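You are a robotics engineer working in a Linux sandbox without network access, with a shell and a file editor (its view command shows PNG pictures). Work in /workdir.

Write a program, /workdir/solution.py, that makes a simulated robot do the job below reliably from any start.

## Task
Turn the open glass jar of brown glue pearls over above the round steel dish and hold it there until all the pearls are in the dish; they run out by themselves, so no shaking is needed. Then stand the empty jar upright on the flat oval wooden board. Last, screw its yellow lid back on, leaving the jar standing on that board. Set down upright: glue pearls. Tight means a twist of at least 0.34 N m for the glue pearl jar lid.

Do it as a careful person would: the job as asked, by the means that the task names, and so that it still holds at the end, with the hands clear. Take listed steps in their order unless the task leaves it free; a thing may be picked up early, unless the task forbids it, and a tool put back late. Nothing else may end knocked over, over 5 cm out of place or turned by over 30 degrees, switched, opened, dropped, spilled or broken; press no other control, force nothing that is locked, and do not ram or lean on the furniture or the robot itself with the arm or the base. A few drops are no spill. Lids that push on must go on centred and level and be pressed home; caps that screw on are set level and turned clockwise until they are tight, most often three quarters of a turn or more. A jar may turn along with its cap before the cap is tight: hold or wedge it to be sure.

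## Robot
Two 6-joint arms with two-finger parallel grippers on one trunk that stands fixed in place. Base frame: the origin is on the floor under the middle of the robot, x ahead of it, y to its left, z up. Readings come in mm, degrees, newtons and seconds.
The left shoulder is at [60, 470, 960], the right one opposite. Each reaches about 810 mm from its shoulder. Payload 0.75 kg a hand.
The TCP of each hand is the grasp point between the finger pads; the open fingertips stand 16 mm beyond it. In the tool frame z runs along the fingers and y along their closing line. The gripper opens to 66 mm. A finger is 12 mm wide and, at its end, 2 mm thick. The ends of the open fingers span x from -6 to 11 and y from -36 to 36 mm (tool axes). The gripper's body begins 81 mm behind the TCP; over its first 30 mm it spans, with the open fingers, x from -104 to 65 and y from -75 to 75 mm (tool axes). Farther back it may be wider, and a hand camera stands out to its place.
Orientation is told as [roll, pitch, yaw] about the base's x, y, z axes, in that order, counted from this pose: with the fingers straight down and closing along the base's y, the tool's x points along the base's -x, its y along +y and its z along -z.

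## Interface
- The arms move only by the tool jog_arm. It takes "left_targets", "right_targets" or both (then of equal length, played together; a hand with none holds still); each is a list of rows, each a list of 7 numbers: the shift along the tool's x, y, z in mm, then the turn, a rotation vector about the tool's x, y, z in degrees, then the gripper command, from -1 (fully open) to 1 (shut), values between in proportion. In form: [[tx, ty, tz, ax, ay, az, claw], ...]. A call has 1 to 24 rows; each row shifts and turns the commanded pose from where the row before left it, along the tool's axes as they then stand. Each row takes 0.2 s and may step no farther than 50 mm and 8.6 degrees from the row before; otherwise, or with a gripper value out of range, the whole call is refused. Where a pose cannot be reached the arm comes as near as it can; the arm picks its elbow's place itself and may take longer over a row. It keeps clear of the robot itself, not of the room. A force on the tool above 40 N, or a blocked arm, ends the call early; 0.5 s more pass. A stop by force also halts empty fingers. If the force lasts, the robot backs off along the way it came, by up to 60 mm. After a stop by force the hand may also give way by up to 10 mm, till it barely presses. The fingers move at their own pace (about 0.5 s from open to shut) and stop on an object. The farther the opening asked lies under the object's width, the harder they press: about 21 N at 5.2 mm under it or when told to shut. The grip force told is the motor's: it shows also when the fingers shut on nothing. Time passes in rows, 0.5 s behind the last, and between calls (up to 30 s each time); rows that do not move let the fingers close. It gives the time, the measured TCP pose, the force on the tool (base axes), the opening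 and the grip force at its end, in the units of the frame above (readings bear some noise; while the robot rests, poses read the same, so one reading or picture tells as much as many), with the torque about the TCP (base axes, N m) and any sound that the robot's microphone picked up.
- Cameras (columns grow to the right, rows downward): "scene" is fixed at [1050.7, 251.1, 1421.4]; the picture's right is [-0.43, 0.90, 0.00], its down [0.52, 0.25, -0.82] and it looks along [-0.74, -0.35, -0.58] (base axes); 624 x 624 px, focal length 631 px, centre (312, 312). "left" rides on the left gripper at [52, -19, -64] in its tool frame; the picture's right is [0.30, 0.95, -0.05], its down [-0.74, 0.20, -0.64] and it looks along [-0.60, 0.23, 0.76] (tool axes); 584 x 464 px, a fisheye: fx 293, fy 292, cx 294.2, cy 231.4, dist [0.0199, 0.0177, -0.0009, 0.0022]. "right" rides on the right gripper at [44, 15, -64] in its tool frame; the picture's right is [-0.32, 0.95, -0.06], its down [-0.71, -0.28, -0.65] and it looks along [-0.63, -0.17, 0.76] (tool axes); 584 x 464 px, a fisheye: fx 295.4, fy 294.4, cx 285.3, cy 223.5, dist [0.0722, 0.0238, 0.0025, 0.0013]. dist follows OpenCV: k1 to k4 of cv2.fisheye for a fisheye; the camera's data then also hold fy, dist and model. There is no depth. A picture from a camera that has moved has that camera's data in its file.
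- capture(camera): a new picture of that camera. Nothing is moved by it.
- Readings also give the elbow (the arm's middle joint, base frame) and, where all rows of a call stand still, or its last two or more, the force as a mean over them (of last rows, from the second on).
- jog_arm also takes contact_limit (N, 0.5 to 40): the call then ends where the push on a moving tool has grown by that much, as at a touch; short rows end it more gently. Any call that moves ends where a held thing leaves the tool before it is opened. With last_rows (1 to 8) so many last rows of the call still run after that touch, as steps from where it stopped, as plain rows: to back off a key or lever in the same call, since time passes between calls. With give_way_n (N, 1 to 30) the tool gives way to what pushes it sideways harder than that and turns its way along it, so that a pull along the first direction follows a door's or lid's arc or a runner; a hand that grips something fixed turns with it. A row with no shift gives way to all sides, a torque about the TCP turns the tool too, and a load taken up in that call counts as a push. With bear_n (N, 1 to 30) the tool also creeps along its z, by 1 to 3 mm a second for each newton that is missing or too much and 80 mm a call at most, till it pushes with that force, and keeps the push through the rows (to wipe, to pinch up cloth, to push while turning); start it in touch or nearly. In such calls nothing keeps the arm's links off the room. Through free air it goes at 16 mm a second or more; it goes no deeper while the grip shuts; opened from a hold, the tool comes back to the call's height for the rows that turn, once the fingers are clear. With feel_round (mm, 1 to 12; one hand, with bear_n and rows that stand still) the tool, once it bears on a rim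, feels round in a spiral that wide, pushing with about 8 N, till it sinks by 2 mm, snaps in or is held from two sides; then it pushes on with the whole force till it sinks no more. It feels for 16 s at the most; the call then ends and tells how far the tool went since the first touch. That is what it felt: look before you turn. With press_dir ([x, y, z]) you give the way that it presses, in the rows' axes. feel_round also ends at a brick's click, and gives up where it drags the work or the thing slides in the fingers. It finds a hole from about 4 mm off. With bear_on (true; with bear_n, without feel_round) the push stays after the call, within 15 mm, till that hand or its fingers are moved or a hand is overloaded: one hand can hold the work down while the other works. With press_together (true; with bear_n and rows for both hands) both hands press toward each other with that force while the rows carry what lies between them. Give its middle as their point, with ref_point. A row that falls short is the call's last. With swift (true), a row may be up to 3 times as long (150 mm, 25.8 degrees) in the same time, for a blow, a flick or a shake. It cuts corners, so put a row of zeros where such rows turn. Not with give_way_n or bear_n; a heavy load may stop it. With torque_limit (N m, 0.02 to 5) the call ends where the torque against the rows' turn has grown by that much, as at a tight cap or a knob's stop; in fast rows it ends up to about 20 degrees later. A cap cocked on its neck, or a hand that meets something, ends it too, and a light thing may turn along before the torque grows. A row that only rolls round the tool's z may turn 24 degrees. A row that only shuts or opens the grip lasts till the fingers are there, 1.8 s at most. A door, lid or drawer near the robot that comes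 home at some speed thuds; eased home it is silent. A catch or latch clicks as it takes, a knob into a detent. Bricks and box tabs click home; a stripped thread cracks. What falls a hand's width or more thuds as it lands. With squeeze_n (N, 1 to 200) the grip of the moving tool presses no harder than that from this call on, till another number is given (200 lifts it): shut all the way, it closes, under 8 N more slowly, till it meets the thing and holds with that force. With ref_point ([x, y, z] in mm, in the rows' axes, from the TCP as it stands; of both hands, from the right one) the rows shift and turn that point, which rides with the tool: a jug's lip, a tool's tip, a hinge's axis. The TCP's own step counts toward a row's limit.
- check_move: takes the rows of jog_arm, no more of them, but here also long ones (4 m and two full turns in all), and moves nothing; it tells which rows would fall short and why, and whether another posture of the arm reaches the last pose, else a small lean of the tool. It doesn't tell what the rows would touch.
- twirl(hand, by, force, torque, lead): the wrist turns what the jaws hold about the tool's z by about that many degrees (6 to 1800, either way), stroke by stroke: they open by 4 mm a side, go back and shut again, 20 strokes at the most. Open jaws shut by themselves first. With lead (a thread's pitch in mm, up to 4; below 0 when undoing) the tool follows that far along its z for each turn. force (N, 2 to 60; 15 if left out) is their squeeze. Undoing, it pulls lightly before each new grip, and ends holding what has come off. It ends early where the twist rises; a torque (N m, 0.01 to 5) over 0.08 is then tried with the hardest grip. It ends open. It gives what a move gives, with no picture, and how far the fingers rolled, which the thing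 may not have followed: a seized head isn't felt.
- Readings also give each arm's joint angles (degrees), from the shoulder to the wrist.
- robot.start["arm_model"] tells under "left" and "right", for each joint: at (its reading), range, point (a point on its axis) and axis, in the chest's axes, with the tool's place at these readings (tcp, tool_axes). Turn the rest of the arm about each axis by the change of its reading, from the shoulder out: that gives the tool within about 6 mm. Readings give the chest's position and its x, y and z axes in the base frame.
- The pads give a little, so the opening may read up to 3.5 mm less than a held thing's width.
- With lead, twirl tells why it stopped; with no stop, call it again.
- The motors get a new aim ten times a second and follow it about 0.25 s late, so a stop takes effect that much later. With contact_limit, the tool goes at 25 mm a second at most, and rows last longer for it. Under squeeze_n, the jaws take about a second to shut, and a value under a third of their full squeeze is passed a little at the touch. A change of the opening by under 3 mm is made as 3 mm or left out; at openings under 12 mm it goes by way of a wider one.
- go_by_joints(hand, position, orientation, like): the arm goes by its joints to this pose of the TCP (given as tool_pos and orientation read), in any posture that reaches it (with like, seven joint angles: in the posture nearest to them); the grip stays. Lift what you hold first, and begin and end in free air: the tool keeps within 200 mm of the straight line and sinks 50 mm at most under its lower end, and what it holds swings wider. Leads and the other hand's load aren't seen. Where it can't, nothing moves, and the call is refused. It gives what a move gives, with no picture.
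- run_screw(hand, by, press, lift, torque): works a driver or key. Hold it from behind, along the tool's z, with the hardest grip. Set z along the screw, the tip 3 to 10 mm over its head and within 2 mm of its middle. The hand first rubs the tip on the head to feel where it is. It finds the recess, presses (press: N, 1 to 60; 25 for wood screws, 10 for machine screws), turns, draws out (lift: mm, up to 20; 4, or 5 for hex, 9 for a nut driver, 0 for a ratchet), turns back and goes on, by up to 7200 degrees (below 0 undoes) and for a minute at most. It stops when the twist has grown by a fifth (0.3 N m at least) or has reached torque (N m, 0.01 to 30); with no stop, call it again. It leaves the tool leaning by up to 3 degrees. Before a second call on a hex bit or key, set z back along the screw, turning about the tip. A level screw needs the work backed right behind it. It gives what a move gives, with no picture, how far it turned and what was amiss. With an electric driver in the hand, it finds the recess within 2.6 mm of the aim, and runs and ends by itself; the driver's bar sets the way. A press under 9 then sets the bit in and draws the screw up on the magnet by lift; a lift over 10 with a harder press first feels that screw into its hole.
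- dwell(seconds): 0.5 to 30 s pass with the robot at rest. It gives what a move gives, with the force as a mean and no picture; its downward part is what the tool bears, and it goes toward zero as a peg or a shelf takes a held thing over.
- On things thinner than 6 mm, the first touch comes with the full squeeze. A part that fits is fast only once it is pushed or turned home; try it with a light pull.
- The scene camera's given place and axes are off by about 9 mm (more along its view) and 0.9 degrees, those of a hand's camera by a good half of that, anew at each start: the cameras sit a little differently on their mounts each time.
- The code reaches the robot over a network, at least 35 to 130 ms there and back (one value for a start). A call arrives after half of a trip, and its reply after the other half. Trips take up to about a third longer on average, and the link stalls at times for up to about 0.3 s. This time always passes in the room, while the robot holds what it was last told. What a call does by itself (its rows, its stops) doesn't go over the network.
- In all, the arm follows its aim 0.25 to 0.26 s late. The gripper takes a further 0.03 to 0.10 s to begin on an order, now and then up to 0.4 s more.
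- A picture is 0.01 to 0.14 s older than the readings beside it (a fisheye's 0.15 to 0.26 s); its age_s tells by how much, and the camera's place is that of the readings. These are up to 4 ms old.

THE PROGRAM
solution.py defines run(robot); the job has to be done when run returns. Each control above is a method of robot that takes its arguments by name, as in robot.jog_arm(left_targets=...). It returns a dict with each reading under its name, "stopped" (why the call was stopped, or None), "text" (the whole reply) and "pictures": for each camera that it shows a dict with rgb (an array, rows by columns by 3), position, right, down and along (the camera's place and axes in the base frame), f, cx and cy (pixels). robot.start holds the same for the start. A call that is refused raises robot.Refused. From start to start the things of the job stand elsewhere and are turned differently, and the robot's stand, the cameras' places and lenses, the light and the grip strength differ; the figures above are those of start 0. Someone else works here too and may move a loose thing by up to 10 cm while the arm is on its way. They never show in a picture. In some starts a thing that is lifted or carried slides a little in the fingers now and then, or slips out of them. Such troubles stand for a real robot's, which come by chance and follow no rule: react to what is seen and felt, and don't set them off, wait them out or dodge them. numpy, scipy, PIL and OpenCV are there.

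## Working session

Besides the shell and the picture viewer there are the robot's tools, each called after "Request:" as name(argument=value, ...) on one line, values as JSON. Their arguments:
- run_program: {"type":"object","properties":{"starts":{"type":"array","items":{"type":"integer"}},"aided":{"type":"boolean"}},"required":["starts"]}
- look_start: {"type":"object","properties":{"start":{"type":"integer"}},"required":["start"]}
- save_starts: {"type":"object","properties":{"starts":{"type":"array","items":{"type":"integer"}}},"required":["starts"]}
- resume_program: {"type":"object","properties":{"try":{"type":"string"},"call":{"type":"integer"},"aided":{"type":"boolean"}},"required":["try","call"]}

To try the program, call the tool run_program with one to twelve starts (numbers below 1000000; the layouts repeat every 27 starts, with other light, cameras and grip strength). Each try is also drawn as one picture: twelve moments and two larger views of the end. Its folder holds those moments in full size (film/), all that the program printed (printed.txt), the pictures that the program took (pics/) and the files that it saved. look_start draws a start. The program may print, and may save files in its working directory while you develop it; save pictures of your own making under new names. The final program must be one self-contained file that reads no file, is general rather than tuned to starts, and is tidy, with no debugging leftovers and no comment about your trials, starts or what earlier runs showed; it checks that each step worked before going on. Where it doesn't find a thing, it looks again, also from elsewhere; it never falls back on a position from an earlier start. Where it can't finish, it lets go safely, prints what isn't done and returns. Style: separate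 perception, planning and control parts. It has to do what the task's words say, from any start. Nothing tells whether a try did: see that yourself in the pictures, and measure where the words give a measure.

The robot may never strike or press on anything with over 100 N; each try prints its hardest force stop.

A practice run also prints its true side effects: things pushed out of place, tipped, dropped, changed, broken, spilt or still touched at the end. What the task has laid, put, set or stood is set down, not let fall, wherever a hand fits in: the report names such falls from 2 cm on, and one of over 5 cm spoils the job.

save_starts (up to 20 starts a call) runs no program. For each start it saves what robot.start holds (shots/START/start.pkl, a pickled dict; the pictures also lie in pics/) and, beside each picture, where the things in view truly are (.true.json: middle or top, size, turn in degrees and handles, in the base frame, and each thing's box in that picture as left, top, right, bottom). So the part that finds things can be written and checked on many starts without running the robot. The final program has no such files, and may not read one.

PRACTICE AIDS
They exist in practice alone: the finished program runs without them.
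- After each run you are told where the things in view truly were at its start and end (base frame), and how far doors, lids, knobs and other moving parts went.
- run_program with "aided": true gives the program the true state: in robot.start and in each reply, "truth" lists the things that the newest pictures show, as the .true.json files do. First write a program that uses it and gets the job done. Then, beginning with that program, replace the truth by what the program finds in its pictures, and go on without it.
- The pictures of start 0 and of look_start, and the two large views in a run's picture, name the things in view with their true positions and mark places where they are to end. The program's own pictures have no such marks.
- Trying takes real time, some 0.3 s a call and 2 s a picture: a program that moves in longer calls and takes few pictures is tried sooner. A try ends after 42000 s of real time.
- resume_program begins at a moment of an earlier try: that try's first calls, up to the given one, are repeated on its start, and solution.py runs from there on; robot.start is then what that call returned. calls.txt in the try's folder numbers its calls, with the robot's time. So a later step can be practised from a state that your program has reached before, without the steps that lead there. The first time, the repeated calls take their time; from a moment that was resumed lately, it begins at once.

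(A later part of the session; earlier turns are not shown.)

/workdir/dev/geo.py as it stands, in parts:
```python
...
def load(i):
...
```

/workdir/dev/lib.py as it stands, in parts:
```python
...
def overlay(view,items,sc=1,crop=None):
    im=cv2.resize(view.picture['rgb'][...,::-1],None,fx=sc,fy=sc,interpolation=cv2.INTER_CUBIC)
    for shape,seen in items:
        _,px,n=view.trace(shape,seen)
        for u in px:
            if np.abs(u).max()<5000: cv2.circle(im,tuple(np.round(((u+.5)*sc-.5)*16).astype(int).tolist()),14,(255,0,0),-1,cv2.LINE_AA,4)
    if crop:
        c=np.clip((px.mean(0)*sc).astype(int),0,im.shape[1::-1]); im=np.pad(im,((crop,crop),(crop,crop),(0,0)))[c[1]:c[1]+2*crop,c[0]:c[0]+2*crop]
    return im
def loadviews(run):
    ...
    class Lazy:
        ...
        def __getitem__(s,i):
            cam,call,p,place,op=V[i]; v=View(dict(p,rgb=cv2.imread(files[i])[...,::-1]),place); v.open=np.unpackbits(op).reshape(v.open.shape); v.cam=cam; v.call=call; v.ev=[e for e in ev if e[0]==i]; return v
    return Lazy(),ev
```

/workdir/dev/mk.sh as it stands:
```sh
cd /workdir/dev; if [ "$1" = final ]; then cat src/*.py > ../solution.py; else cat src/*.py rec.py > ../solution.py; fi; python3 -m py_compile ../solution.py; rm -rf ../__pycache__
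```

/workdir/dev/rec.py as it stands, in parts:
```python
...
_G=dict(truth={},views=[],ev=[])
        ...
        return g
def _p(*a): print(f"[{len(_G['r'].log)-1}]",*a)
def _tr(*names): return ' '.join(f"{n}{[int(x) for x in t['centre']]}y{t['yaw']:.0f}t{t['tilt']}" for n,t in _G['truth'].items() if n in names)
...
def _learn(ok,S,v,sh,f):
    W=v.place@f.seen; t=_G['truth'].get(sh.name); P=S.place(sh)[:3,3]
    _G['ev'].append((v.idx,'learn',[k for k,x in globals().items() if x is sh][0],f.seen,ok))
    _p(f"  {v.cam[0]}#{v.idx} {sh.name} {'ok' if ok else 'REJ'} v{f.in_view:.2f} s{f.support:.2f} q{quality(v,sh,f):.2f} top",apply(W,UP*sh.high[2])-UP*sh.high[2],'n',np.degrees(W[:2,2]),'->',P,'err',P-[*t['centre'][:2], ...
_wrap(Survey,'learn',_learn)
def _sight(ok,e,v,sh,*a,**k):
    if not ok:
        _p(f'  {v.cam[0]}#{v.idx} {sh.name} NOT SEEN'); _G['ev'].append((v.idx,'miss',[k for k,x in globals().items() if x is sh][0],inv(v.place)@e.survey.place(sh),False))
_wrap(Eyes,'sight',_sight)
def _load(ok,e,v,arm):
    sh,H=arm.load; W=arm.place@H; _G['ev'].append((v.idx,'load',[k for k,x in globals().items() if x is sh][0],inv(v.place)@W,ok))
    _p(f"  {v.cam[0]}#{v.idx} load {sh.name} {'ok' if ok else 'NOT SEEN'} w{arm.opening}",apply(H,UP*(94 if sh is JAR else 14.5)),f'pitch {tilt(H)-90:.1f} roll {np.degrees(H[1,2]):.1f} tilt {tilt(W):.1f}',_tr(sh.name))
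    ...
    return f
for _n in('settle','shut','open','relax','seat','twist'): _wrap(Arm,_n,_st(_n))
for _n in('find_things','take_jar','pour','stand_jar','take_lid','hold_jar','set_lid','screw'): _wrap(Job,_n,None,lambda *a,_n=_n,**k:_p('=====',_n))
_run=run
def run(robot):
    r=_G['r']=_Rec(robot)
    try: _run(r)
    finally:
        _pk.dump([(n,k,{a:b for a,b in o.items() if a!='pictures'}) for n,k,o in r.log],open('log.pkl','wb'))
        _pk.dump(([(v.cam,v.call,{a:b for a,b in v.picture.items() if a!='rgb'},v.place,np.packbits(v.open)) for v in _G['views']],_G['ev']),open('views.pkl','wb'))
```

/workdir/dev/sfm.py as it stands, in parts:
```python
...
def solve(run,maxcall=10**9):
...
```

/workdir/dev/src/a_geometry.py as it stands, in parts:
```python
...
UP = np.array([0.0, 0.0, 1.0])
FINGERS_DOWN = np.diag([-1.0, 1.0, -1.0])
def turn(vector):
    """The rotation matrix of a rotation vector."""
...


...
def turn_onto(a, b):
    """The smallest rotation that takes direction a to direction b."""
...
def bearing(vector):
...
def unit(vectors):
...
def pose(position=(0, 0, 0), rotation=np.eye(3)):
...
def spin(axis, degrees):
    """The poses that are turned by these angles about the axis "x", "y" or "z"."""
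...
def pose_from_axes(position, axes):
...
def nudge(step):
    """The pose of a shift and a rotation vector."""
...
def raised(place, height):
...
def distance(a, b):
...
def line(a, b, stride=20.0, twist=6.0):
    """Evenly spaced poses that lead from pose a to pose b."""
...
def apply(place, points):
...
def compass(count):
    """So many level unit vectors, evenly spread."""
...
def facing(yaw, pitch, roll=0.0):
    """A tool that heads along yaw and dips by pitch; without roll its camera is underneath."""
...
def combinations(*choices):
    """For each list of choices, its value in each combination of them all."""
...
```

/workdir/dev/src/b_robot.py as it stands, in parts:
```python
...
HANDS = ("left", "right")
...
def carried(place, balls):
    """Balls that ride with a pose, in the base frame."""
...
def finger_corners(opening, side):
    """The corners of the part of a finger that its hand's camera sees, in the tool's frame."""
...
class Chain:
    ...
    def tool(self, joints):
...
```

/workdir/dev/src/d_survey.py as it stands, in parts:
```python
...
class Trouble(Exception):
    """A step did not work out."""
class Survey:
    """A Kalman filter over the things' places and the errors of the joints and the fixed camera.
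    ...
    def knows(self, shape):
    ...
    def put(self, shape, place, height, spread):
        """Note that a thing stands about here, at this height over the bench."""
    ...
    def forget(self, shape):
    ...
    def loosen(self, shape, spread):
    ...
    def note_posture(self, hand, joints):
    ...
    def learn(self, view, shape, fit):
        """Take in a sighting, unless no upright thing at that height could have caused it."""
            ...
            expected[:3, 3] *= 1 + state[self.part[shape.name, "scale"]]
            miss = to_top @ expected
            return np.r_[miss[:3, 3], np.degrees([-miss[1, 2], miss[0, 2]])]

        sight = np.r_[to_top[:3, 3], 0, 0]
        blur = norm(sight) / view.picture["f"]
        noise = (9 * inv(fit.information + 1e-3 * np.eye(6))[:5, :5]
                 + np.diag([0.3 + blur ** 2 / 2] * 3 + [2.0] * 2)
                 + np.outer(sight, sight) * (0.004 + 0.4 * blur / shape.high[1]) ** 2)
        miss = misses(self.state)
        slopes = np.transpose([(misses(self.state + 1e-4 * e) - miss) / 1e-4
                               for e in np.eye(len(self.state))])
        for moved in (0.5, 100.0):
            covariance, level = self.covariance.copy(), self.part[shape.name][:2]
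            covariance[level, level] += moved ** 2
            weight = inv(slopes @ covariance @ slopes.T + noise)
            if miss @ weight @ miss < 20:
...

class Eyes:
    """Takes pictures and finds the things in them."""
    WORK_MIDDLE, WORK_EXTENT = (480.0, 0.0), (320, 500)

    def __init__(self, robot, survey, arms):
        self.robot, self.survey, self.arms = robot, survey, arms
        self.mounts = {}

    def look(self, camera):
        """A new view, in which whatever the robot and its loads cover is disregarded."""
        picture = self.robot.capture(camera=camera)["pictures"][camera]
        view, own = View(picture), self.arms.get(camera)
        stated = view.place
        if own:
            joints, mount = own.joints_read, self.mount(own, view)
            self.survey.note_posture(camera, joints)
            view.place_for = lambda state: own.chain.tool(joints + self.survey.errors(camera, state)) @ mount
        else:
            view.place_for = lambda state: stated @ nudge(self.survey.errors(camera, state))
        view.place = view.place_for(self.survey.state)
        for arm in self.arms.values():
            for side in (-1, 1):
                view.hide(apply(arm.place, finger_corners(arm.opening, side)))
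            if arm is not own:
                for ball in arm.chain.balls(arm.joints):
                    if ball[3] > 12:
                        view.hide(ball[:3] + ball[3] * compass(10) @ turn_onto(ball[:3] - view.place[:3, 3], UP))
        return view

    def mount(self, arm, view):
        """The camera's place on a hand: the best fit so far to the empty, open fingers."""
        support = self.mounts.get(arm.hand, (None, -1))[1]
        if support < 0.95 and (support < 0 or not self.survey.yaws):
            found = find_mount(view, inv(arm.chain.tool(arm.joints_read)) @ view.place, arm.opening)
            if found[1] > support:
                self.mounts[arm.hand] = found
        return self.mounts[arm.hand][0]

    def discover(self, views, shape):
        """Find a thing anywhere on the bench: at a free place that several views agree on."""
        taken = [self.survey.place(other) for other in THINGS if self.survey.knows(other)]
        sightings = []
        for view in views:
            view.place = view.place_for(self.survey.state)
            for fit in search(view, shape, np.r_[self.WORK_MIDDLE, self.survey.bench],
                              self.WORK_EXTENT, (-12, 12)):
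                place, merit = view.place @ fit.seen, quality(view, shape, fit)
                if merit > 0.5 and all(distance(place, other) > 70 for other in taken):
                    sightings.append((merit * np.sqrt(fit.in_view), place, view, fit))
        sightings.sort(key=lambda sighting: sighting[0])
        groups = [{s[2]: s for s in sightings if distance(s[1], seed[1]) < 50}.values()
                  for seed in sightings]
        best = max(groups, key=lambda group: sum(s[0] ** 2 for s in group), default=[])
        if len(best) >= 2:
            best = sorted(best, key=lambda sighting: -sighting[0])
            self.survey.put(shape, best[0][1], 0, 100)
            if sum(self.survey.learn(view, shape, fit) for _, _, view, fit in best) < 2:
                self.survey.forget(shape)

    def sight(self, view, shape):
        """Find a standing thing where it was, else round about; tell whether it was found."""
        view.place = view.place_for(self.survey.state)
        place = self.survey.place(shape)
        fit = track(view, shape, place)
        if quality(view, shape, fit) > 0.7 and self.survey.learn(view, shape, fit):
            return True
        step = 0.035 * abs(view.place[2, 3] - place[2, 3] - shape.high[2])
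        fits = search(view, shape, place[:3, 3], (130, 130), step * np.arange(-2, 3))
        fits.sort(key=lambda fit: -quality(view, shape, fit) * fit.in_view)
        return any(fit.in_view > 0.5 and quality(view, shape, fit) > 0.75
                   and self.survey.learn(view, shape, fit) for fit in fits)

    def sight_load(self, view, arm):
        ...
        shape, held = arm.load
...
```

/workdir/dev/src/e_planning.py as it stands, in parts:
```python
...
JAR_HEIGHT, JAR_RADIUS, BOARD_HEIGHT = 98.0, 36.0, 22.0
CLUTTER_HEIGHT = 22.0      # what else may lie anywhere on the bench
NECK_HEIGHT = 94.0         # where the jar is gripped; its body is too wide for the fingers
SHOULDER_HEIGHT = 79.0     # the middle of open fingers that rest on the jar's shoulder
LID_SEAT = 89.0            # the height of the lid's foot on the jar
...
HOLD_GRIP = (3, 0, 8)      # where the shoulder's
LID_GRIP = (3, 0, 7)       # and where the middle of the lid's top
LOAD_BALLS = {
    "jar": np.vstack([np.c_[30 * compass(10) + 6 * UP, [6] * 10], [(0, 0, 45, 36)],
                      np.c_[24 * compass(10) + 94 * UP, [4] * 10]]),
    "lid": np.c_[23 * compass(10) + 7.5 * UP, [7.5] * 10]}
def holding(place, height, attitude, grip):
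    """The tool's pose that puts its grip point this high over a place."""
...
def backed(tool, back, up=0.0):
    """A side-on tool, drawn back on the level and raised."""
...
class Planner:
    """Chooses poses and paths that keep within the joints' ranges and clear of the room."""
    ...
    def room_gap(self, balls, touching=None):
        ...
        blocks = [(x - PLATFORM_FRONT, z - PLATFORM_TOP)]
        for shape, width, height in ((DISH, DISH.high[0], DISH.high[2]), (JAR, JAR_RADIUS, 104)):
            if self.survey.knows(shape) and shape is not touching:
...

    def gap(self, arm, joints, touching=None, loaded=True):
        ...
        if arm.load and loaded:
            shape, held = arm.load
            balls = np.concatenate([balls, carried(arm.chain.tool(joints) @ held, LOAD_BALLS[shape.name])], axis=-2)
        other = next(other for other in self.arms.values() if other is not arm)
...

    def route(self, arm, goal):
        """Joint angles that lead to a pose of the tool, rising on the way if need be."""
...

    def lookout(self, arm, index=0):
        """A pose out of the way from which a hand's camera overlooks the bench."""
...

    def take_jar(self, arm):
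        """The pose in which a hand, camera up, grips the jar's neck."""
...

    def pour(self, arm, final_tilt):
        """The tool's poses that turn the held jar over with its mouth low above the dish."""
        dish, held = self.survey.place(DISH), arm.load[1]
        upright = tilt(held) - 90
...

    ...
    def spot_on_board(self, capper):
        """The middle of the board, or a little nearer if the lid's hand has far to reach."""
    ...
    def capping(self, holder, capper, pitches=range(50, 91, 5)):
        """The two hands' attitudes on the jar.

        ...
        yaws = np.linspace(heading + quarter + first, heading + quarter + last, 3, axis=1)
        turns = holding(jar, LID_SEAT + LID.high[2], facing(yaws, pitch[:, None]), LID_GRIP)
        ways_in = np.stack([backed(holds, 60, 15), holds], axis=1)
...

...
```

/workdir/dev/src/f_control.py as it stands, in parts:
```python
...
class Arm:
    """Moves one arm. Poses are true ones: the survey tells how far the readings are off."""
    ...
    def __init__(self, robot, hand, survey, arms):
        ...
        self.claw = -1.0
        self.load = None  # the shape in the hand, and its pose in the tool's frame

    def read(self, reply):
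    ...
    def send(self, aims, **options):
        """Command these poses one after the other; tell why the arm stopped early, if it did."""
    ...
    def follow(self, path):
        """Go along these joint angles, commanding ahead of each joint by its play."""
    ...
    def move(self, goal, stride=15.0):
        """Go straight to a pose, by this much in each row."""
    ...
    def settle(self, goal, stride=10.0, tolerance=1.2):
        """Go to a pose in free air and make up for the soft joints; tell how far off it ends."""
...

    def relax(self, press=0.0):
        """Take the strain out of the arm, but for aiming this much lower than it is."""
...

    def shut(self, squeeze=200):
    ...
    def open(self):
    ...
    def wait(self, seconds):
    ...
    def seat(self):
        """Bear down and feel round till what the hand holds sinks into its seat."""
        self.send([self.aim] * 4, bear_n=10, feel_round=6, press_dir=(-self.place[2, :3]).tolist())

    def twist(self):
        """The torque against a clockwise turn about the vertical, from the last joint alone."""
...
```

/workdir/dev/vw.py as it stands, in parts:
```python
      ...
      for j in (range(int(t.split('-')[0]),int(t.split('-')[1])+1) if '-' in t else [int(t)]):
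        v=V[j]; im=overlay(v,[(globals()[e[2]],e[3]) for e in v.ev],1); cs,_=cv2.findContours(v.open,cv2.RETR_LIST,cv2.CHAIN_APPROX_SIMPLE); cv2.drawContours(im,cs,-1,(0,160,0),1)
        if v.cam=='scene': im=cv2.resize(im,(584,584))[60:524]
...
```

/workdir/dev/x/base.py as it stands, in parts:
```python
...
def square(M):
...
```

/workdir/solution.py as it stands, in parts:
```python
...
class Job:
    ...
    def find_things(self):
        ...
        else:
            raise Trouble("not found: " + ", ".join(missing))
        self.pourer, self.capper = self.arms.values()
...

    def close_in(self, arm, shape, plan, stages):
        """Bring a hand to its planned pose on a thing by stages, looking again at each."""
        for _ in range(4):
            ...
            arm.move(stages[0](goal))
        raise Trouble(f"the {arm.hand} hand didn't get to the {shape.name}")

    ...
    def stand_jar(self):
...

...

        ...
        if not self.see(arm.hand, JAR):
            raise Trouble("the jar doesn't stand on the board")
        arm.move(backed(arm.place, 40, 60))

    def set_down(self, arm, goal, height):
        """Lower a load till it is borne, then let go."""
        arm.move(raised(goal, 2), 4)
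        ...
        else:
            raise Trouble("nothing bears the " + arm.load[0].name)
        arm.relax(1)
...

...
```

View /workdir/tmp/m.jpg

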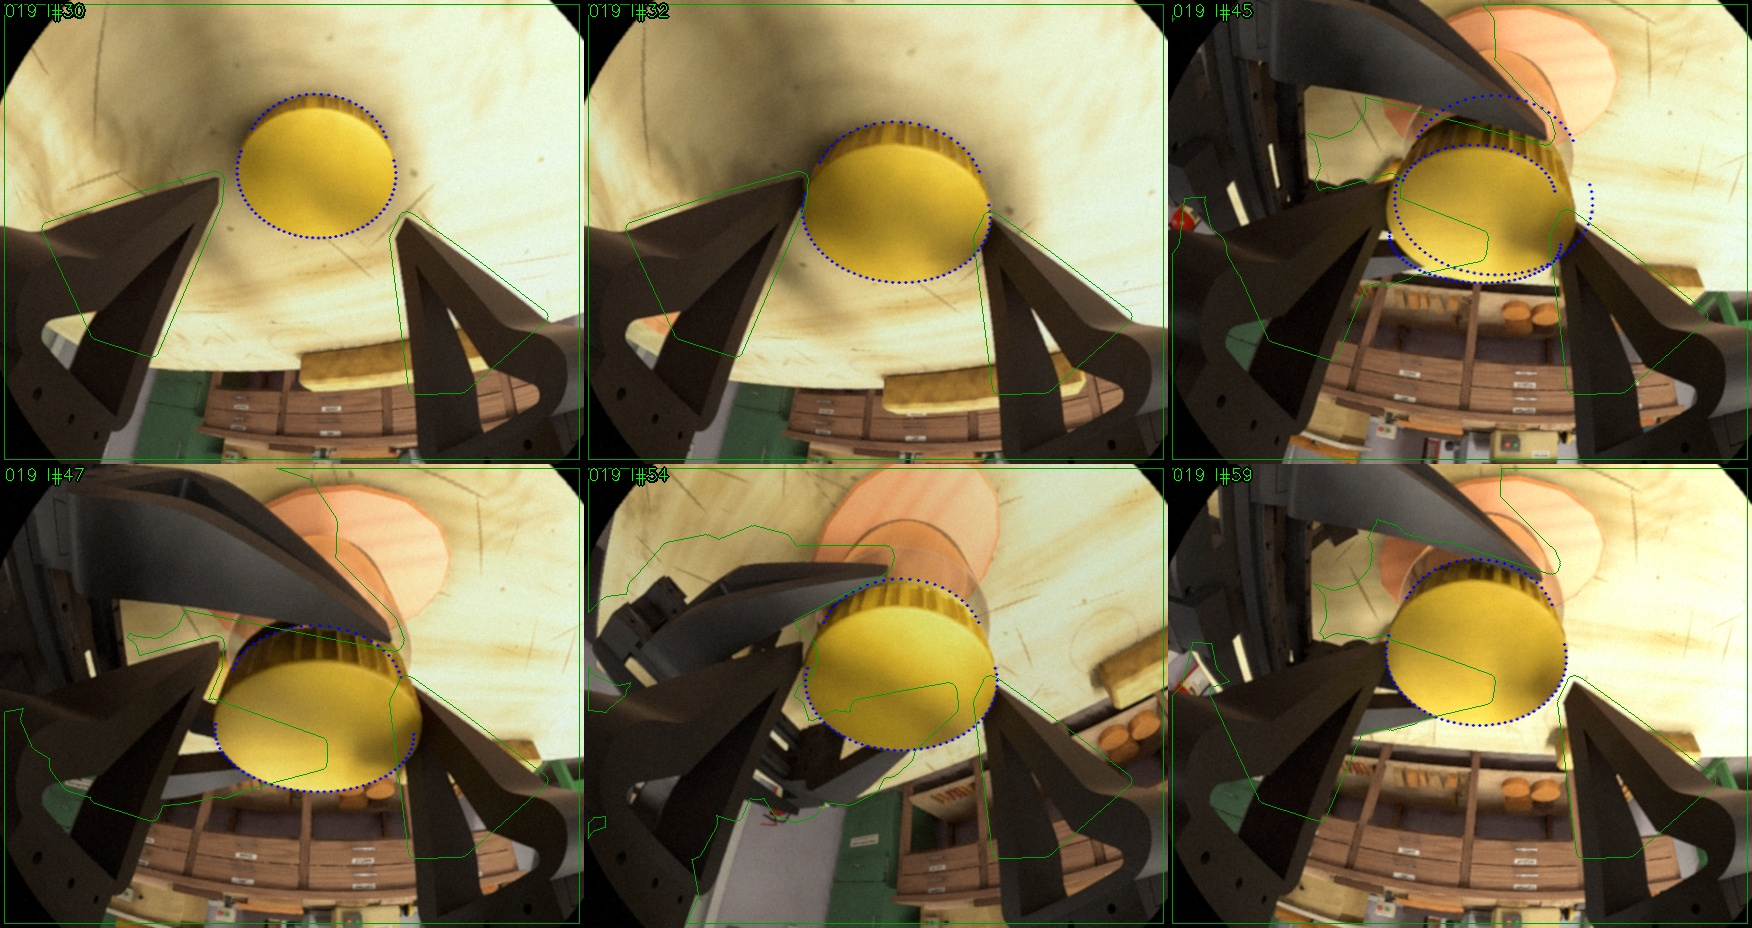

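```bash
cd /workdir/dev && cat > src/c_pictures.py <<'E'
# ======================================================================================
# Perception: shapes in pictures
# ======================================================================================

# Colour channels, as weights on the logarithms of red, green and blue, so that a colour cast
# hardly changes their steps. They are scaled so that a thing's edge is a step of 1 or more.
YELLOW = (-4.0, 10.7, -6.7)
ORANGE = (9.3, -5.3, -4.0)
STEEL = (-12.5, 0.0, 12.5)
DARK = (-1.5, -2.0, -1.5)


@dataclass(frozen=True)
class Round:
    """A round or oval thing with an upright wall between two heights.

    Its outline is made of the edges named: the "foot" and the "crease" at the bottom and the
    top of the wall that faces the camera, and the top's edge at the "back".
    """
    name: str
    colour: tuple
    radii: tuple
    low: float
    high: float
    edges: tuple
    excess: float = 0.3  # the least by which its face exceeds the surroundings in its colour
    blur: float = 1.0    # the smoothing that suits a search for it
    bore: float = 0.0

    @property
    def top(self):
        return pose(UP * self.high)

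    @property
    def oval(self):
        return self.radii[0] != self.radii[1]

    def rim(self, outward):
        """The points of the ground plan's border that have these normals."""
        return unit(outward * [*self.radii, 0]) * [*self.radii, 0]

    def walls(self, outward):
        """For each wall, its ground plan's points and whether it looks outward (1) or inward."""
        yield self.rim(outward), 1
        if self.bore:
            yield self.bore * outward, -1

    def outline(self, eye):
        """Points on the edges, the edges' directions there and the colours that end there."""
        outward, parts = compass(72), []
        foot, side = (self.low, 1) if eye[2] > self.low else (self.high, -1)
        for plan, sense in self.walls(outward):
            along = sense * np.cross(UP, outward)
            front = sense * np.sum(outward * (eye - plan), axis=1) > 0
            kinds = {"foot": (front, foot, side, self.colour), "crease": (front, self.high, -1, DARK),
                     "back": (~front, self.high, 1, self.colour)}
            for chosen, height, way, colour in map(kinds.get, self.edges):
                parts.append(np.c_[plan + UP * height, way * along, [colour] * len(plan)][chosen])
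        return np.hsplit(np.vstack(parts), 3)


# The glass jar is told by the yellow ring round its neck, or by its lid once that is on.
JAR = Round("jar", YELLOW, (30.4, 30.4), 81.3, 83.2, ("foot",), excess=0.5, blur=0.6, bore=27.3)
CAPPED = Round("jar", YELLOW, (30.2, 30.2), 102.5, 103.0, ("crease", "back"))
LID = Round("lid", YELLOW, (30.2, 30.2), 0.5, 14.5, ("foot", "crease", "back"))
BOARD = Round("board", ORANGE, (73.7, 48.9), 1.0, 19.5, ("foot", "crease", "back"), excess=-0.7, blur=1.6)
DISH = Round("dish", STEEL, (54.8, 54.8), 35.5, 36.0, ("foot", "back"))
THINGS = (JAR, LID, BOARD, DISH)


@dataclass(frozen=True)
class Fingers:
    """The edges of the two fingers that a hand's camera sees, in the tool's frame."""
    opening: float
    EDGES = (((-17.4, 4.25, -30.0), (-1.0, -0.24, 15.5), 14),
             ((-1.0, -0.24, 15.5), (8.7, -0.24, 15.5), 6),
             ((8.7, 1.8, 15.5), (15.9, 17.0, -20.0), 12))

    def outline(self, _eye):
        parts = []
        for side, (first, last, count) in itertools.product((-1, 1), self.EDGES):
            ends = (np.array([first, last]) + [0, self.opening / 2, 0]) * [1, side, 1]
            way = unit(ends[1] - ends[0])
            parts.append(np.c_[np.linspace(ends[0] + 2 * way, ends[1] - 2 * way, count),
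                               [-side * way] * count, [DARK] * count])
        return np.hsplit(np.vstack(parts), 3)


def sample(image, pixels, order=1):
    return map_coordinates(image, [pixels[..., 1], pixels[..., 0]], order=order, mode="nearest")


class View:
    """A picture with its lens and the place where its camera is believed to be."""

    def __init__(self, picture):
        self.picture = picture
        self.place = pose_from_axes(picture["position"], [picture[k] for k in ("right", "down", "along")])
        self.place_for = None  # gives that place for a state of the survey
        self.rgb = cv2.GaussianBlur(np.asarray(picture["rgb"], np.float32), (0, 0), 0.7)
        self.log_rgb = np.log(self.rgb + 30)
        self.glare = np.uint8(self.rgb[..., :2].min(axis=2) > 243)
        self.depth = np.zeros(self.glare.shape, np.float32)  # how far the sight is free
        self.depth[4:-4, 4:-4] = np.inf

    def channel(self, colour):
        return self.log_rgb @ np.float32(colour)

    def pixels(self, points):
        """Where points, given in the camera's frame, appear."""
        lens = self.picture
        x, y, z = np.moveaxis(points, -1, 0)
        if lens.get("model") == "fisheye":
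            radius = np.hypot(x, y) + 1e-9
            theta = np.arctan2(radius, z)
            scale = theta * np.polyval([*lens["dist"][::-1], 1], np.minimum(theta, 1.4) ** 2) / radius
        else:
            scale = 1 / np.maximum(z, 1e-3)
        return np.stack([lens["f"] * x * scale + lens["cx"],
                         lens.get("fy", lens["f"]) * y * scale + lens["cy"]], axis=-1)

    def shows(self, points):
        """Whether points, given in the camera's frame, are in view."""
        return sample(self.depth, self.pixels(points), 0) > norm(points, axis=-1)

    def hide(self, points, depth=None):
        """Disregard what lies behind a convex body, given by points in the base frame."""
        seen = apply(inv(self.place), points)
        if seen[:, 2].min() > 5:
            hull, cover = cv2.convexHull(np.int32(self.pixels(seen))), np.zeros_like(self.glare)
            cv2.fillConvexPoly(cover, hull, 1)
            cv2.polylines(cover, [hull], True, 1, 9)
            depth = norm(seen.mean(axis=0)) if depth is None else depth
            np.minimum(self.depth, depth, out=self.depth, where=cover > 0)

    def trace(self, shape, seen):
        """An outline's points, pixels, normals and colours, for a pose in the camera's frame."""
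        points, directions, colours = shape.outline(inv(seen)[:3, 3])
        pixels = self.pixels(apply(seen, points))
        along = unit(self.pixels(apply(seen, points + 0.1 * directions)) - pixels)
        return points, pixels, np.c_[-along[:, 1], along[:, 0]], colours


def find_edges(view, pixels, normals, colours, reach):
    """Along each normal, where its colour ends, and whether it does so clearly."""
    offsets = np.arange(-reach - 2, reach + 2.01, 0.25)
    probes = pixels[:, None] + normals[:, None] * offsets[:, None]
    rgb = np.stack([sample(view.rgb[..., k], probes) for k in range(3)], axis=-1)
    profile = np.einsum("nkc,nc->nk", np.log(rgb + 30), colours)
    fall, offsets = profile[:, :-8] - profile[:, 8:], offsets[4:-4]
    best = np.argmax(fall * np.exp(-0.5 * (offsets / reach) ** 2), axis=1)
    each = np.arange(len(best))
    # The logarithm shifts a blurred edge towards its dark side; the plain colours don't.
    change = rgb[:, :-8] - rgb[:, 8:]
    slope = np.einsum("nkc,nc->nk", change, change[each, best])
    slope *= np.abs(offsets - offsets[best][:, None]) <= 1.5
    weights = np.maximum(slope - 0.7 * slope.max(axis=1, keepdims=True), 0) + 1e-9
    offset = weights @ offsets / weights.sum(axis=1)
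    return pixels + normals * offset[:, None], fall[each, best] > 0.4


@dataclass
class Fit:
    seen: np.ndarray         # the shape's pose in the camera's frame
    in_view: float           # the share of its outline that is neither hidden nor lost in glare
    support: float           # the share of that part which the picture bears out
    information: np.ndarray  # the inverse covariance of the fit's six parameters


def fit_outline(view, shape, seen_at, spread, reaches=(5, 3, 2, 1.5), step=np.zeros(6)):
    """Lay a shape's outline on the picture's edges.

    seen_at turns six parameters into a pose in the camera's frame; spread tells how far from
    zero they are expected to lie.
    """
    prior = np.diag(1 / np.square(spread))

    def misses(at):
        return np.sum((view.pixels(apply(seen_at(at), points)) - edges) * normals, axis=1)

    for reach in reaches:
        points, pixels, normals, colours = view.trace(shape, seen_at(step))
        edges, clear = find_edges(view, pixels, normals, colours, reach)
        in_view = view.shows(apply(seen_at(step), points))
        for _ in range(4):
            miss = misses(step)
            slopes = np.array([(misses(step + 1e-3 * e) - miss) / 1e-3 for e in np.eye(6)])
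            weighted = slopes * (clear & in_view) / (1 + (miss / (0.4 * reach)) ** 2) / 0.5 ** 2
            information = weighted @ slopes.T
            step = step - np.linalg.solve(information + prior, weighted @ miss + prior @ step)
    borne_out = clear & in_view & (np.abs(misses(step)) < 1.3)
    glare = sample(view.glare, pixels + 3 * normals) & sample(view.glare, pixels - 3 * normals)
    share = np.mean(borne_out | in_view & (glare == 0))
    return Fit(seen_at(step), share, borne_out.mean() / max(share, 0.35), information)


def best_shift(view, shape, seen, shifts, probe):
    """Of these shifts in the camera's frame, the one that lays the outline on most edges."""
    points, _, normals, colours = view.trace(shape, seen)
    score = 0
    for colour in np.unique(colours, axis=0):
        chosen, image = np.all(colours == colour, axis=1), view.channel(colour)
        shifted = apply(seen, points[chosen]) + shifts[:, None]
        pixels, across = view.pixels(shifted), probe * normals[chosen]
        fall = sample(image, pixels - across) - sample(image, pixels + across)
        score = score + np.sum(np.tanh(fall) * view.shows(shifted), axis=1)
    return shifts[score.argmax()]


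def find_mount(view, stated, opening):
    """The fit of the fingers, whose inverse is the place of a hand's camera in the tool's frame."""
    fingers = Fingers(opening)
    points, _, normals, _ = view.trace(fingers, inv(stated))
    across, along = np.arange(-12, 12.1, 1.5), np.arange(-21, 21.1, 3)
    shifts = np.transpose(combinations(across, across, along))
    pixels = view.pixels(apply(inv(stated), points) - shifts[:, None])
    dark = view.channel(DARK) / 5
    score = sum(np.tanh(sample(dark, pixels - normals * k) - sample(dark, pixels + normals * k))
                for k in (3, 7)).mean(axis=1)
    return fit_outline(view, fingers, lambda step: inv(stated @ nudge(step)),
                       (3.2, 3.2, 6.3, 0.3, 0.3, 0.3), (8, 4, 2, 1.5),
                       np.r_[shifts[score.argmax()], 0, 0, 0])


def candidates(view, shape, centre, extent):
    """Scores and poses of the likeliest upright shapes with their foot at the centre's height."""
    cell, border = 2.0, 40
    xs, ys = (c + cell * np.arange(-(e // cell) - border, e // cell + border + 1)
              for c, e in zip(centre, extent))
    ground = np.stack([*np.meshgrid(xs, ys, indexing="ij"),
                       np.full((len(xs), len(ys)), centre[2])], axis=-1)
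    image = view.channel(shape.colour)

    def slopes(height):
        seen = apply(inv(view.place), ground + UP * height)
        flat = cv2.GaussianBlur(sample(image, view.pixels(seen)), (0, 0), shape.blur)
        slope = np.stack(np.gradient(flat), axis=-1) * view.shows(seen)[..., None]
        return slope / (norm(slope, axis=-1, keepdims=True) + 0.2 / max(shape.blur, 1))

    def window(array, point):
        i, j = np.round(point[:2] / cell).astype(int) + border
        return array[i:i + len(xs) - 2 * border, j:j + len(ys) - 2 * border]

    low_slopes, high_slopes = slopes(shape.low), slopes(shape.high)
    to_eye = np.float32(view.place[:3, 3] - window(ground, np.zeros(3)))
    yaws = [turn(UP * yaw) for yaw in (range(0, 180, 10) if shape.oval else [0])]
    scores = np.zeros((len(yaws), *to_eye.shape[:2]), np.float32)
    for outward in np.float32(compass(32)):
        on_low, on_high = (s @ -outward[:2] for s in (low_slopes, high_slopes))
        on_low, on_high = on_low * np.abs(on_low), on_high * np.abs(on_high)
        eye_out = to_eye @ outward
        for score, yaw in zip(scores, yaws):
            for plan, sense in shape.walls(outward @ yaw):
                point = yaw @ plan
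                front = sense * (eye_out - point @ outward) > 0
                score += sense * np.where(front, window(on_low, point), window(on_high, point))
    best = scores.max(axis=0) / (64 if shape.bore else 32)
    return [(best[i, j], pose(ground[i + border, j + border], yaws[scores[:, i, j].argmax()]))
            for i, j in np.argwhere((best == maximum_filter(best, 11)) & (best > 0.03))]


def refine(view, shape, place, lean=4.0):
    """Fit a shape that is within a few pixels of this place."""
    before, after = inv(view.place) @ place @ shape.top, inv(shape.top)
    return fit_outline(view, shape, lambda step: before @ nudge(step) @ after,
                       (10, 10, 10, lean, lean, 10 if shape.oval else 1e-3))


def search(view, shape, centre, extent, heights):
    """Fits of an upright shape that stands within this extent of a centre."""
    found = [c for height in heights for c in candidates(view, shape, centre + UP * height, extent)]
    found.sort(key=lambda candidate: -candidate[0])
    return [refine(view, shape, place) for _, place in found[:6]]


def track(view, shape, place, lean=4.0):
    """The fit of a shape that is within about 15 mm of this place."""
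    seen = inv(view.place) @ place
    sight = (seen @ shape.top)[:3, 3]
    across, along = np.arange(-15, 15.1, 1.25), np.arange(-15, 15.1, 3)
    shifts = np.transpose(turn_onto(UP, sight) @ combinations(across, across, along))
    shift = best_shift(view, shape, seen, shifts, max(1.5, view.picture["f"] / norm(sight)))
    return refine(view, shape, view.place @ pose(shift) @ seen, lean)


def filling(view, shape, seen):
    """The share of a shape's face that has more of its colour than the surroundings have."""
    image = view.channel(shape.colour)

    def colours(scales, height):
        points = apply(seen, np.multiply.outer(scales, shape.rim(compass(36))) + UP * height)
        return np.ma.array(sample(image, view.pixels(points)), mask=~view.shows(points))

    if shape.bore:
        face, around = colours((0.85, 0.9, 0.95), shape.high).max(axis=0), colours((0.3, 0.6, 1.15), shape.high)
    elif sample(view.glare, view.pixels(apply(seen, [UP * shape.high])))[0] and "crease" in shape.edges:
        return 0.9
    else:
        face, around = colours((0.3, 0.6, 0.85), shape.high), colours((1.2, 1.35), shape.high)
    if not (face.count() and around.count()):
        return 0.0
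    return np.mean(face.compressed() > np.median(around.compressed()) + shape.excess)


def quality(view, shape, fit):
    return fit.support * filling(view, shape, fit.seen)


def pearls_show(view, jar):
    """Whether dark brown specks lie on the bottom of an upright jar with this pose."""
    bottom = np.zeros_like(view.glare)
    border = view.pixels(apply(inv(view.place) @ jar, 32 * compass(36) + 6 * UP))
    cv2.fillConvexPoly(bottom, np.int32(border), 1)
    dark = view.channel(DARK)
    specks = np.uint8(dark > np.percentile(dark[bottom > 0], 30) + 1.5) & bottom
    return cv2.erode(specks, np.ones((4, 4))).any()


E
python3 - <<'E'
p='src/d_survey.py'; s=open(p).read()
s=s.replace("blur / shape.high[1]","blur / shape.radii[1]")
i=s.index('class Eyes')
s=s[:i]+'''class Eyes:
    """Takes pictures and finds the things in them."""
    WORK_MIDDLE, WORK_EXTENT = (480.0, 0.0), (320, 500)

    def __init__(self, robot, survey, arms):
        self.robot, self.survey, self.arms = robot, survey, arms
        self.mount_fits = {hand: [] for hand in HANDS}

    def look(self, camera):
        """A new view, in which whatever the robot and its loads cover is disregarded."""
        view, own = View(self.robot.capture(camera=camera)["pictures"][camera]), self.arms.get(camera)
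        stated, errors = view.place, self.survey.errors
        if own:
            self.fit_mount(own, view)
            self.survey.note_posture(camera, own.joints_read)
            joints = own.joints_read
            view.place_for = lambda state: own.chain.tool(joints + errors(camera, state)) @ own.mount
        else:
            view.place_for = lambda state: stated @ nudge(errors(camera, state))
        view.place = view.place_for(self.survey.state)
        for arm in self.arms.values():
            for side in (-1, 1):
                view.hide(apply(arm.place, finger_corners(arm.opening, side)), 0 if arm is own else None)
            if arm is not own:
                for *centre, radius in arm.chain.balls(arm.joints):
                    disc = compass(10) @ turn_onto(centre - view.place[:3, 3], UP)
                    view.hide(centre + radius * disc)
        return view

    def fit_mount(self, arm, view):
        """Find a camera's place on its hand from the open fingers in its first two pictures."""
        fits = self.mount_fits[arm.hand]
        if len(fits) < 2:
            fits.append(find_mount(view, inv(arm.chain.tool(arm.joints_read)) @ view.place, arm.opening))
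            arm.mount = inv(max(fits, key=lambda fit: fit.support).seen)

    def free(self, shape, place):
        """Whether no other thing is known to stand here."""
        others = [self.survey.place(other) for other in THINGS
                  if other.name != shape.name and self.survey.knows(other)]
        return all(distance(place, other) > 70 for other in others)

    def discover(self, views, shape):
        """Find a thing anywhere on the bench: at a free place that several views agree on."""
        sightings = []
        for view in views:
            view.place = view.place_for(self.survey.state)
            for fit in search(view, shape, np.r_[self.WORK_MIDDLE, self.survey.bench],
                              self.WORK_EXTENT, (-12, 12)):
                place, merit = view.place @ fit.seen, quality(view, shape, fit)
                if merit > 0.5 and self.free(shape, place):
                    sightings.append((merit ** 2 * fit.in_view, place, view, fit))
        sightings.sort(key=lambda sighting: sighting[0])
        groups = [{s[2]: s for s in sightings if distance(s[1], seed[1]) < 50}.values()
                  for seed in sightings]
        best = max(groups, key=lambda group: sum(s[0] for s in group), default=[])
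        if len(best) >= 2:
            best = sorted(best, key=lambda sighting: -sighting[0])
            self.survey.put(shape, best[0][1], 0, 100)
            if sum(self.survey.learn(view, shape, fit) for _, _, view, fit in best) < 2:
                self.survey.forget(shape)

    def sight(self, camera, shape):
        """Look for a standing thing where it was, else round about; tell whether it was found."""
        view, place = self.look(camera), self.survey.place(shape)
        for arm in self.arms.values():
            if arm.load:
                view.hide(apply(arm.place @ arm.held, HULLS[arm.load.name]))
        fit = track(view, shape, place)
        if quality(view, shape, fit) > 0.7 and self.survey.learn(view, shape, fit):
            return True
        step = 0.035 * abs(view.place[2, 3] - place[2, 3] - shape.high)
        fits = search(view, shape, place[:3, 3], (130, 130), step * np.arange(-2, 3))
        fits.sort(key=lambda fit: -quality(view, shape, fit) * fit.in_view)
        stacked = not self.free(shape, place)
        return any(fit.in_view > 0.5 and quality(view, shape, fit) > 0.75
                   and (stacked or self.free(shape, view.place @ fit.seen))
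                   and self.survey.learn(view, shape, fit) for fit in fits)

    def sight_load(self, arm):
        """Look how a thing lies in a hand; give the view if it was found."""
        view = self.look(arm.hand)
        fit = track(view, arm.load, arm.place @ arm.held, lean=8)
        fit = refine(view, arm.load, view.place @ fit.seen, lean=8)
        if quality(view, arm.load, fit) < 0.6:
            return None
        arm.held = inv(arm.place) @ view.place @ fit.seen
        return view


'''
s=s.replace('class Eyes:','''HULLS = {"jar": np.vstack([36 * compass(16), 36 * compass(16) + 65 * UP, 31 * compass(16) + 84 * UP]),
         "lid": np.vstack([30.5 * compass(24), 30.5 * compass(24) + 15 * UP])}


class Eyes:''')
open(p,'w').write(s)

p='src/e_planning.py'; s=open(p).read()
s=s.replace("DISH.high[0], DISH.high[2]","DISH.radii[0], DISH.high").replace("LID.high[2]","LID.high").replace("arm.load[1]","arm.held")
s=s.replace("""            shape, held = arm.load
            balls = np.concatenate([balls, carried(arm.chain.tool(joints) @ held, LOAD_BALLS[shape.name])], axis=-2)""","""            load = carried(arm.chain.tool(joints) @ arm.held, LOAD_BALLS[arm.load.name])
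            balls = np.concatenate([balls, load], axis=-2)""")
a=s.index("    def lookout"); b=s.index("    def take_jar")
s=s[:a]+'''    def lookout(self, arm, index=0, target=None):
        """A pose out of the way, with the bench or a target in sight between the fingers."""
        x, y = ((310, 270), (400, 170), (300, 380), (270, 150))[index]
        position = np.array([x, arm.chain.side * y, self.survey.bench + 260])
        target = (520, arm.chain.side * 200, 0) if target is None else target[:3, 3]
        yaw = bearing(target - position) - bearing(FINGERS_DOWN @ -arm.mount[:3, 3])
        return pose(position) @ facing(yaw, 90)

'''+s[b:]
s=s.replace("SHOULDER_HEIGHT = 79.0","SHOULDER_HEIGHT = 80.0").replace("NECK_HEIGHT = 94.0","NECK_HEIGHT = 93.0")
open(p,'w').write(s)

p='src/f_control.py'; s=open(p).read()
s=s.replace("""        self.load = None  # the shape in the hand, and its pose in the tool's frame
""","""        self.mount = None             # the camera's pose in the tool's frame
        self.load = self.held = None  # the shape in the hand, and its pose in the tool's frame
""")
s=s.replace('''    def relax(self''','''    def lower(self, goal, firmness):
        """Sink to a goal's height till the hand is this many mm behind; tell the height left."""
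        owed = 0.0
        while owed < firmness and (self.place - goal)[2, 3] > 0.5:
            before = self.place
            drift = np.clip((goal - before)[:2, 3], -1, 1) / 2
            self.move(pose([*drift, -2.5]) @ before)
            owed = max(owed + 2.5 - (before - self.place)[2, 3], 0)
        return (self.place - goal)[2, 3]

    def relax(self''')
s=s.replace('''        self.send([self.aim] * 4, bear_n=10, feel_round=6, press_dir=(-self.place[2, :3]).tolist())
''','''        if not self.send([self.aim] * 4, bear_n=8, feel_round=5, press_dir=(-self.place[2, :3]).tolist()):
            # Bearing leaves the aim at an unknown depth; a stop at a touch sets it anew.
            self.send(line(self.aim, raised(self.aim, -4), 1), contact_limit=0.5)
''')
open(p,'w').write(s)
E
cat > src/g_task.py <<'E'
# ======================================================================================
# The job
# ======================================================================================

GRIP_WIDTHS = {"jar": (50.0, 58.0), "lid": (56.5, 62.5)}
HOLD_WIDTH = 62.0  # at a smaller opening the holding fingers touch the lid
TIGHT = 0.6        # N m as read: the twist asked for, the joint's friction and a margin


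class Job:
    def __init__(self, robot):
        self.survey, self.arms = Survey(), {}
        for hand in HANDS:
            self.arms[hand] = Arm(robot, hand, self.survey, self.arms)
        self.eyes = Eyes(robot, self.survey, self.arms)
        self.planner = Planner(self.survey, self.arms)
        self.pourer = self.capper = self.capping = None

    def travel(self, arm, goal):
        arm.follow(self.planner.route(arm, goal))

    def see(self, shape, *cameras):
        """Look for a thing with each of these cameras; tell whether any found it."""
        return any([self.eyes.sight(camera, shape) for camera in cameras])

    def find_things(self):
        views = [self.eyes.look(hand) for hand in HANDS]
        for index in range(4):
            for arm in self.arms.values():
                self.travel(arm, self.planner.lookout(arm, index))
            views += [self.eyes.look(camera) for camera in ("scene", *HANDS)]
            for shape in THINGS:
                if not self.survey.knows(shape):
                    self.eyes.discover(views, shape)
            missing = [shape.name for shape in THINGS if not self.survey.knows(shape)]
            if not missing:
                break
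        else:
            raise Trouble("not found: " + ", ".join(missing))
        self.pourer, self.capper = self.arms.values()
        if self.survey.place(DISH)[1, 3] < self.survey.place(LID)[1, 3]:
            self.pourer, self.capper = self.capper, self.pourer

    def close_in(self, arm, shape, plan, stages):
        """Bring a hand to its planned pose on a thing by stages, looking again at each."""
        for _ in range(4):
            planned_for, goal = self.survey.place(shape), plan()
            self.travel(arm, stages[0](goal))
            self.see(shape, arm.hand) or self.see(shape, "scene")
            for stage in (*stages[1:], np.array, np.array):
                shift = (self.survey.place(shape) - planned_for)[:3, 3]
                if norm(shift) > 20:
                    break
                arm.settle(stage(pose(shift) @ goal), tolerance=1.2 if stage is np.array else 2.5)
                seen = self.see(shape, arm.hand) or self.see(shape, "scene")
                shift = (self.survey.place(shape) - planned_for)[:3, 3]
                if seen and distance(arm.place, pose(shift) @ goal) < 1.8:
                    return
            else:
                if distance(arm.place, pose(shift) @ goal) < 4:
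                    return
            arm.move(stages[0](goal))
        raise Trouble(f"the {arm.hand} hand didn't get to the {shape.name}")

    def check_load(self, arm):
        least, most = GRIP_WIDTHS[arm.load.name]
        if not least < arm.opening < most:
            raise Trouble(f"the {arm.load.name} isn't in the grip")
        return self.eyes.sight_load(arm)

    def grip(self, arm, shape):
        arm.shut()
        arm.load, arm.held = shape, inv(arm.place) @ self.survey.place(shape)
        self.check_load(arm)
        self.survey.forget(shape)

    def take_jar(self):
        arm = self.pourer
        self.travel(self.capper, self.planner.lookout(self.capper, target=self.survey.place(BOARD)))
        self.close_in(arm, JAR, lambda: self.planner.take_jar(arm),
                      [lambda grip: backed(grip, 70, 90), lambda grip: backed(grip, 40, 10)])
        self.grip(arm, JAR)
        arm.move(raised(arm.place, 50), 8)
        self.check_load(arm)

    def pour(self):
        arm = self.pourer
        self.see(DISH, "scene", arm.hand)
        for _ in range(4):
            dish = self.survey.place(DISH)
            self.travel(arm, self.planner.pour(arm, 163)[0])
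            self.check_load(arm)
            self.see(DISH, arm.hand, "scene")
            if distance(dish, self.survey.place(DISH)) < 15:
                break
        path = self.planner.pour(arm, 163)
        arm.settle(path[0], tolerance=3)
        arm.follow(arm.chain.joints(path[:18]))
        self.see(DISH, "scene")
        self.check_load(arm)
        path = self.planner.pour(arm, 163)
        arm.settle(path[17], tolerance=3)
        slow = [p for a, b in zip(path[17:], path[18:]) for p in line(a, b, 20, 2.4)]
        arm.follow(arm.chain.joints(np.array(slow)))
        arm.wait(4)
        self.check_load(arm)
        self.eyes.look("scene")
        arm.follow(arm.chain.joints(path[::-1]))
        self.check_load(arm)

    def stand_jar(self):
        arm = self.pourer
        self.see(BOARD, "scene", self.capper.hand)

        def goal():
            return self.planner.stand_jar(arm, self.planner.spot_on_board(self.capper))

        for _ in range(4):
            board = self.survey.place(BOARD)
            self.travel(arm, raised(goal(), 35))
            self.check_load(arm)
            self.see(BOARD, "scene", self.capper.hand, arm.hand)
            if distance(board, self.survey.place(BOARD)) < 15:
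                break
        arm.settle(raised(goal(), 12), tolerance=2)
        view = self.check_load(arm)
        print("pearls", view and pearls_show(view, arm.place @ arm.held))
        self.set_down(arm, goal(), BOARD_HEIGHT)
        arm.move(backed(arm.place, 50, 10), 8)
        if not self.see(JAR, arm.hand):
            raise Trouble("the jar doesn't stand on the board")
        arm.move(backed(arm.place, 40, 60))

    def set_down(self, arm, goal, height):
        """Lower a load till it is borne, then let go."""
        arm.move(raised(goal, 2), 4)
        if arm.lower(raised(goal, -15), 7) < 1:
            raise Trouble("nothing bears the " + arm.load.name)
        arm.relax(1)
        self.survey.put(arm.load, arm.place @ arm.held, height, 5)
        arm.open()

    def take_lid(self):
        arm = self.capper
        self.capping = self.planner.capping(self.pourer, arm)
        self.close_in(arm, LID, lambda: self.planner.take_lid(arm, self.capping.pitch),
                      [lambda grip: raised(grip, 100), lambda grip: raised(grip, 25)])
        self.grip(arm, LID)
        arm.move(raised(arm.place, 45), 8)
        self.check_load(arm)

    def hold_pose(self, above=0.0):
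        return holding(self.survey.place(JAR), SHOULDER_HEIGHT + above, self.capping.hold, HOLD_GRIP)

    def hold_jar(self):
        arm = self.pourer
        self.close_in(arm, JAR, lambda: self.hold_pose(8),
                      [lambda hold: backed(hold, 70, 5), lambda hold: backed(hold, 35, 2)])
        self.clamp()

    def clamp(self):
        arm = self.pourer
        arm.lower(self.hold_pose(-3), 10)
        arm.shut(15)
        self.see(JAR, arm.hand)

    def set_lid(self):
        arm = self.capper

        def goal(height, back=0.0):
            attitude = facing(self.capping.first_yaw, self.capping.pitch)
            level = pose(rotation=turn_onto((attitude @ arm.held)[:3, 2], UP)) @ attitude
            return (pose(-back * unit(level[:3, 0] * [1, 1, 0]))
                    @ holding(self.survey.place(JAR), height, level, arm.held[:3, 3]))

        self.travel(arm, goal(JAR_HEIGHT + 60, 35))
        self.check_load(arm)
        self.see(JAR, arm.hand)
        arm.settle(goal(JAR_HEIGHT + 18, 22), tolerance=3)
        self.see(JAR, arm.hand)
        arm.settle(goal(JAR_HEIGHT + 8))
        self.check_load(arm)
        arm.settle(goal(JAR_HEIGHT + 3), 4, 0.8)
        if arm.lower(goal(LID_SEAT - 3), 7) > 5:
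            arm.seat()
        arm.load = None
        self.see(CAPPED, arm.hand)

    def screw(self):
        arm, plan = self.capper, self.capping

        def at(yaws):
            return holding(self.survey.place(JAR), CAPPED.high, facing(yaws, plan.pitch), LID_GRIP)

        tight = 0
        for _ in range(14):
            axis, start = pose(self.survey.place(JAR)[:3, 3]), arm.place
            for turned in np.arange(10, plan.first_yaw - plan.last_yaw + 1, 10):
                arm.follow(arm.chain.joints(axis @ spin("z", np.array([-5, -10])) @ inv(axis) @ arm.place))
                if arm.twist() > TIGHT:
                    tight += 1
                    break
            arm.open()
            if tight == 2:
                break
            if self.pourer.opening < HOLD_WIDTH:
                self.pourer.open()
                self.pourer.relax()
                self.clamp()
            self.survey.loosen(JAR, 2)
            self.see(CAPPED, arm.hand)
            arm.follow(arm.chain.joints(at(np.linspace(plan.first_yaw - turned, plan.first_yaw, 12))))
            self.see(CAPPED, arm.hand)
            arm.settle(at(plan.first_yaw), tolerance=1.5)
            arm.shut()
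        arm.move(raised(arm.place, 50), 6)
        self.pourer.relax()
        self.pourer.open()
        self.pourer.move(backed(self.pourer.place, 70, 6), 6)
        for arm in (self.capper, self.pourer):
            self.travel(arm, self.planner.lookout(arm))
        print(self.see(CAPPED, "scene"))


def run(robot):
    job = Job(robot)
    for step in (job.find_things, job.take_jar, job.pour, job.stand_jar, job.take_lid, job.hold_jar, job.set_lid, job.screw):
        step()
E
python3 - <<'E'
p='rec.py'; s=open(p).read()
s=s.replace("sh.high[2]","sh.high").replace("np.packbits(v.open)","cv2.imencode('.png',np.minimum(v.depth,60000).astype(np.uint16))[1]")
s=s.replace("def _sight(ok,e,v,sh,*a,**k):\n","def _sight(ok,e,cam,sh,*a,**k):\n    v=_G['views'][-1]\n").replace("def _load(ok,e,v,arm):\n    sh,H=arm.load;","def _load(ok,e,arm):\n    v=_G['views'][-1]; ok=bool(ok); sh,H=arm.load,arm.held;")
s=s.replace("'seat','twist')","'seat','twist','lower')")
s=s.replace("def _p(*a): print(f\"[{len(_G['r'].log)-1}]\",*a)","_F=open('dbg.txt','w')\ndef _p(*a): _print(f\"[{len(_G['r'].log)-1}]\",*a,file=_F,flush=True)\n_print=print\ndef print(*a): _p('PRINT',*a); _print(*a)")
s=s.replace("    try: _run(r)\n    finally:","    try: _run(r)\n    except Exception as e:\n        import traceback; _p(traceback.format_exc()); print('CRASH',repr(e)[:200])\n    finally:")
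open(p,'w').write(s)
p='lib.py'; s=open(p).read()
s=s.replace("_,px,n=view.trace","_,px,n,_=view.trace").replace("[...,::-1]),place); v.open=np.unpackbits(op).reshape(v.open.shape);","[...,::-1])); v.place=place; v.depth=cv2.imdecode(op,-1).astype(np.float32);")
open(p,'w').write(s)
E
sed -i 's/cv2.findContours(v.open,/cv2.findContours(np.uint8(v.depth>5000),/' vw.py; sh mk.sh
```

```text
(no output)
```

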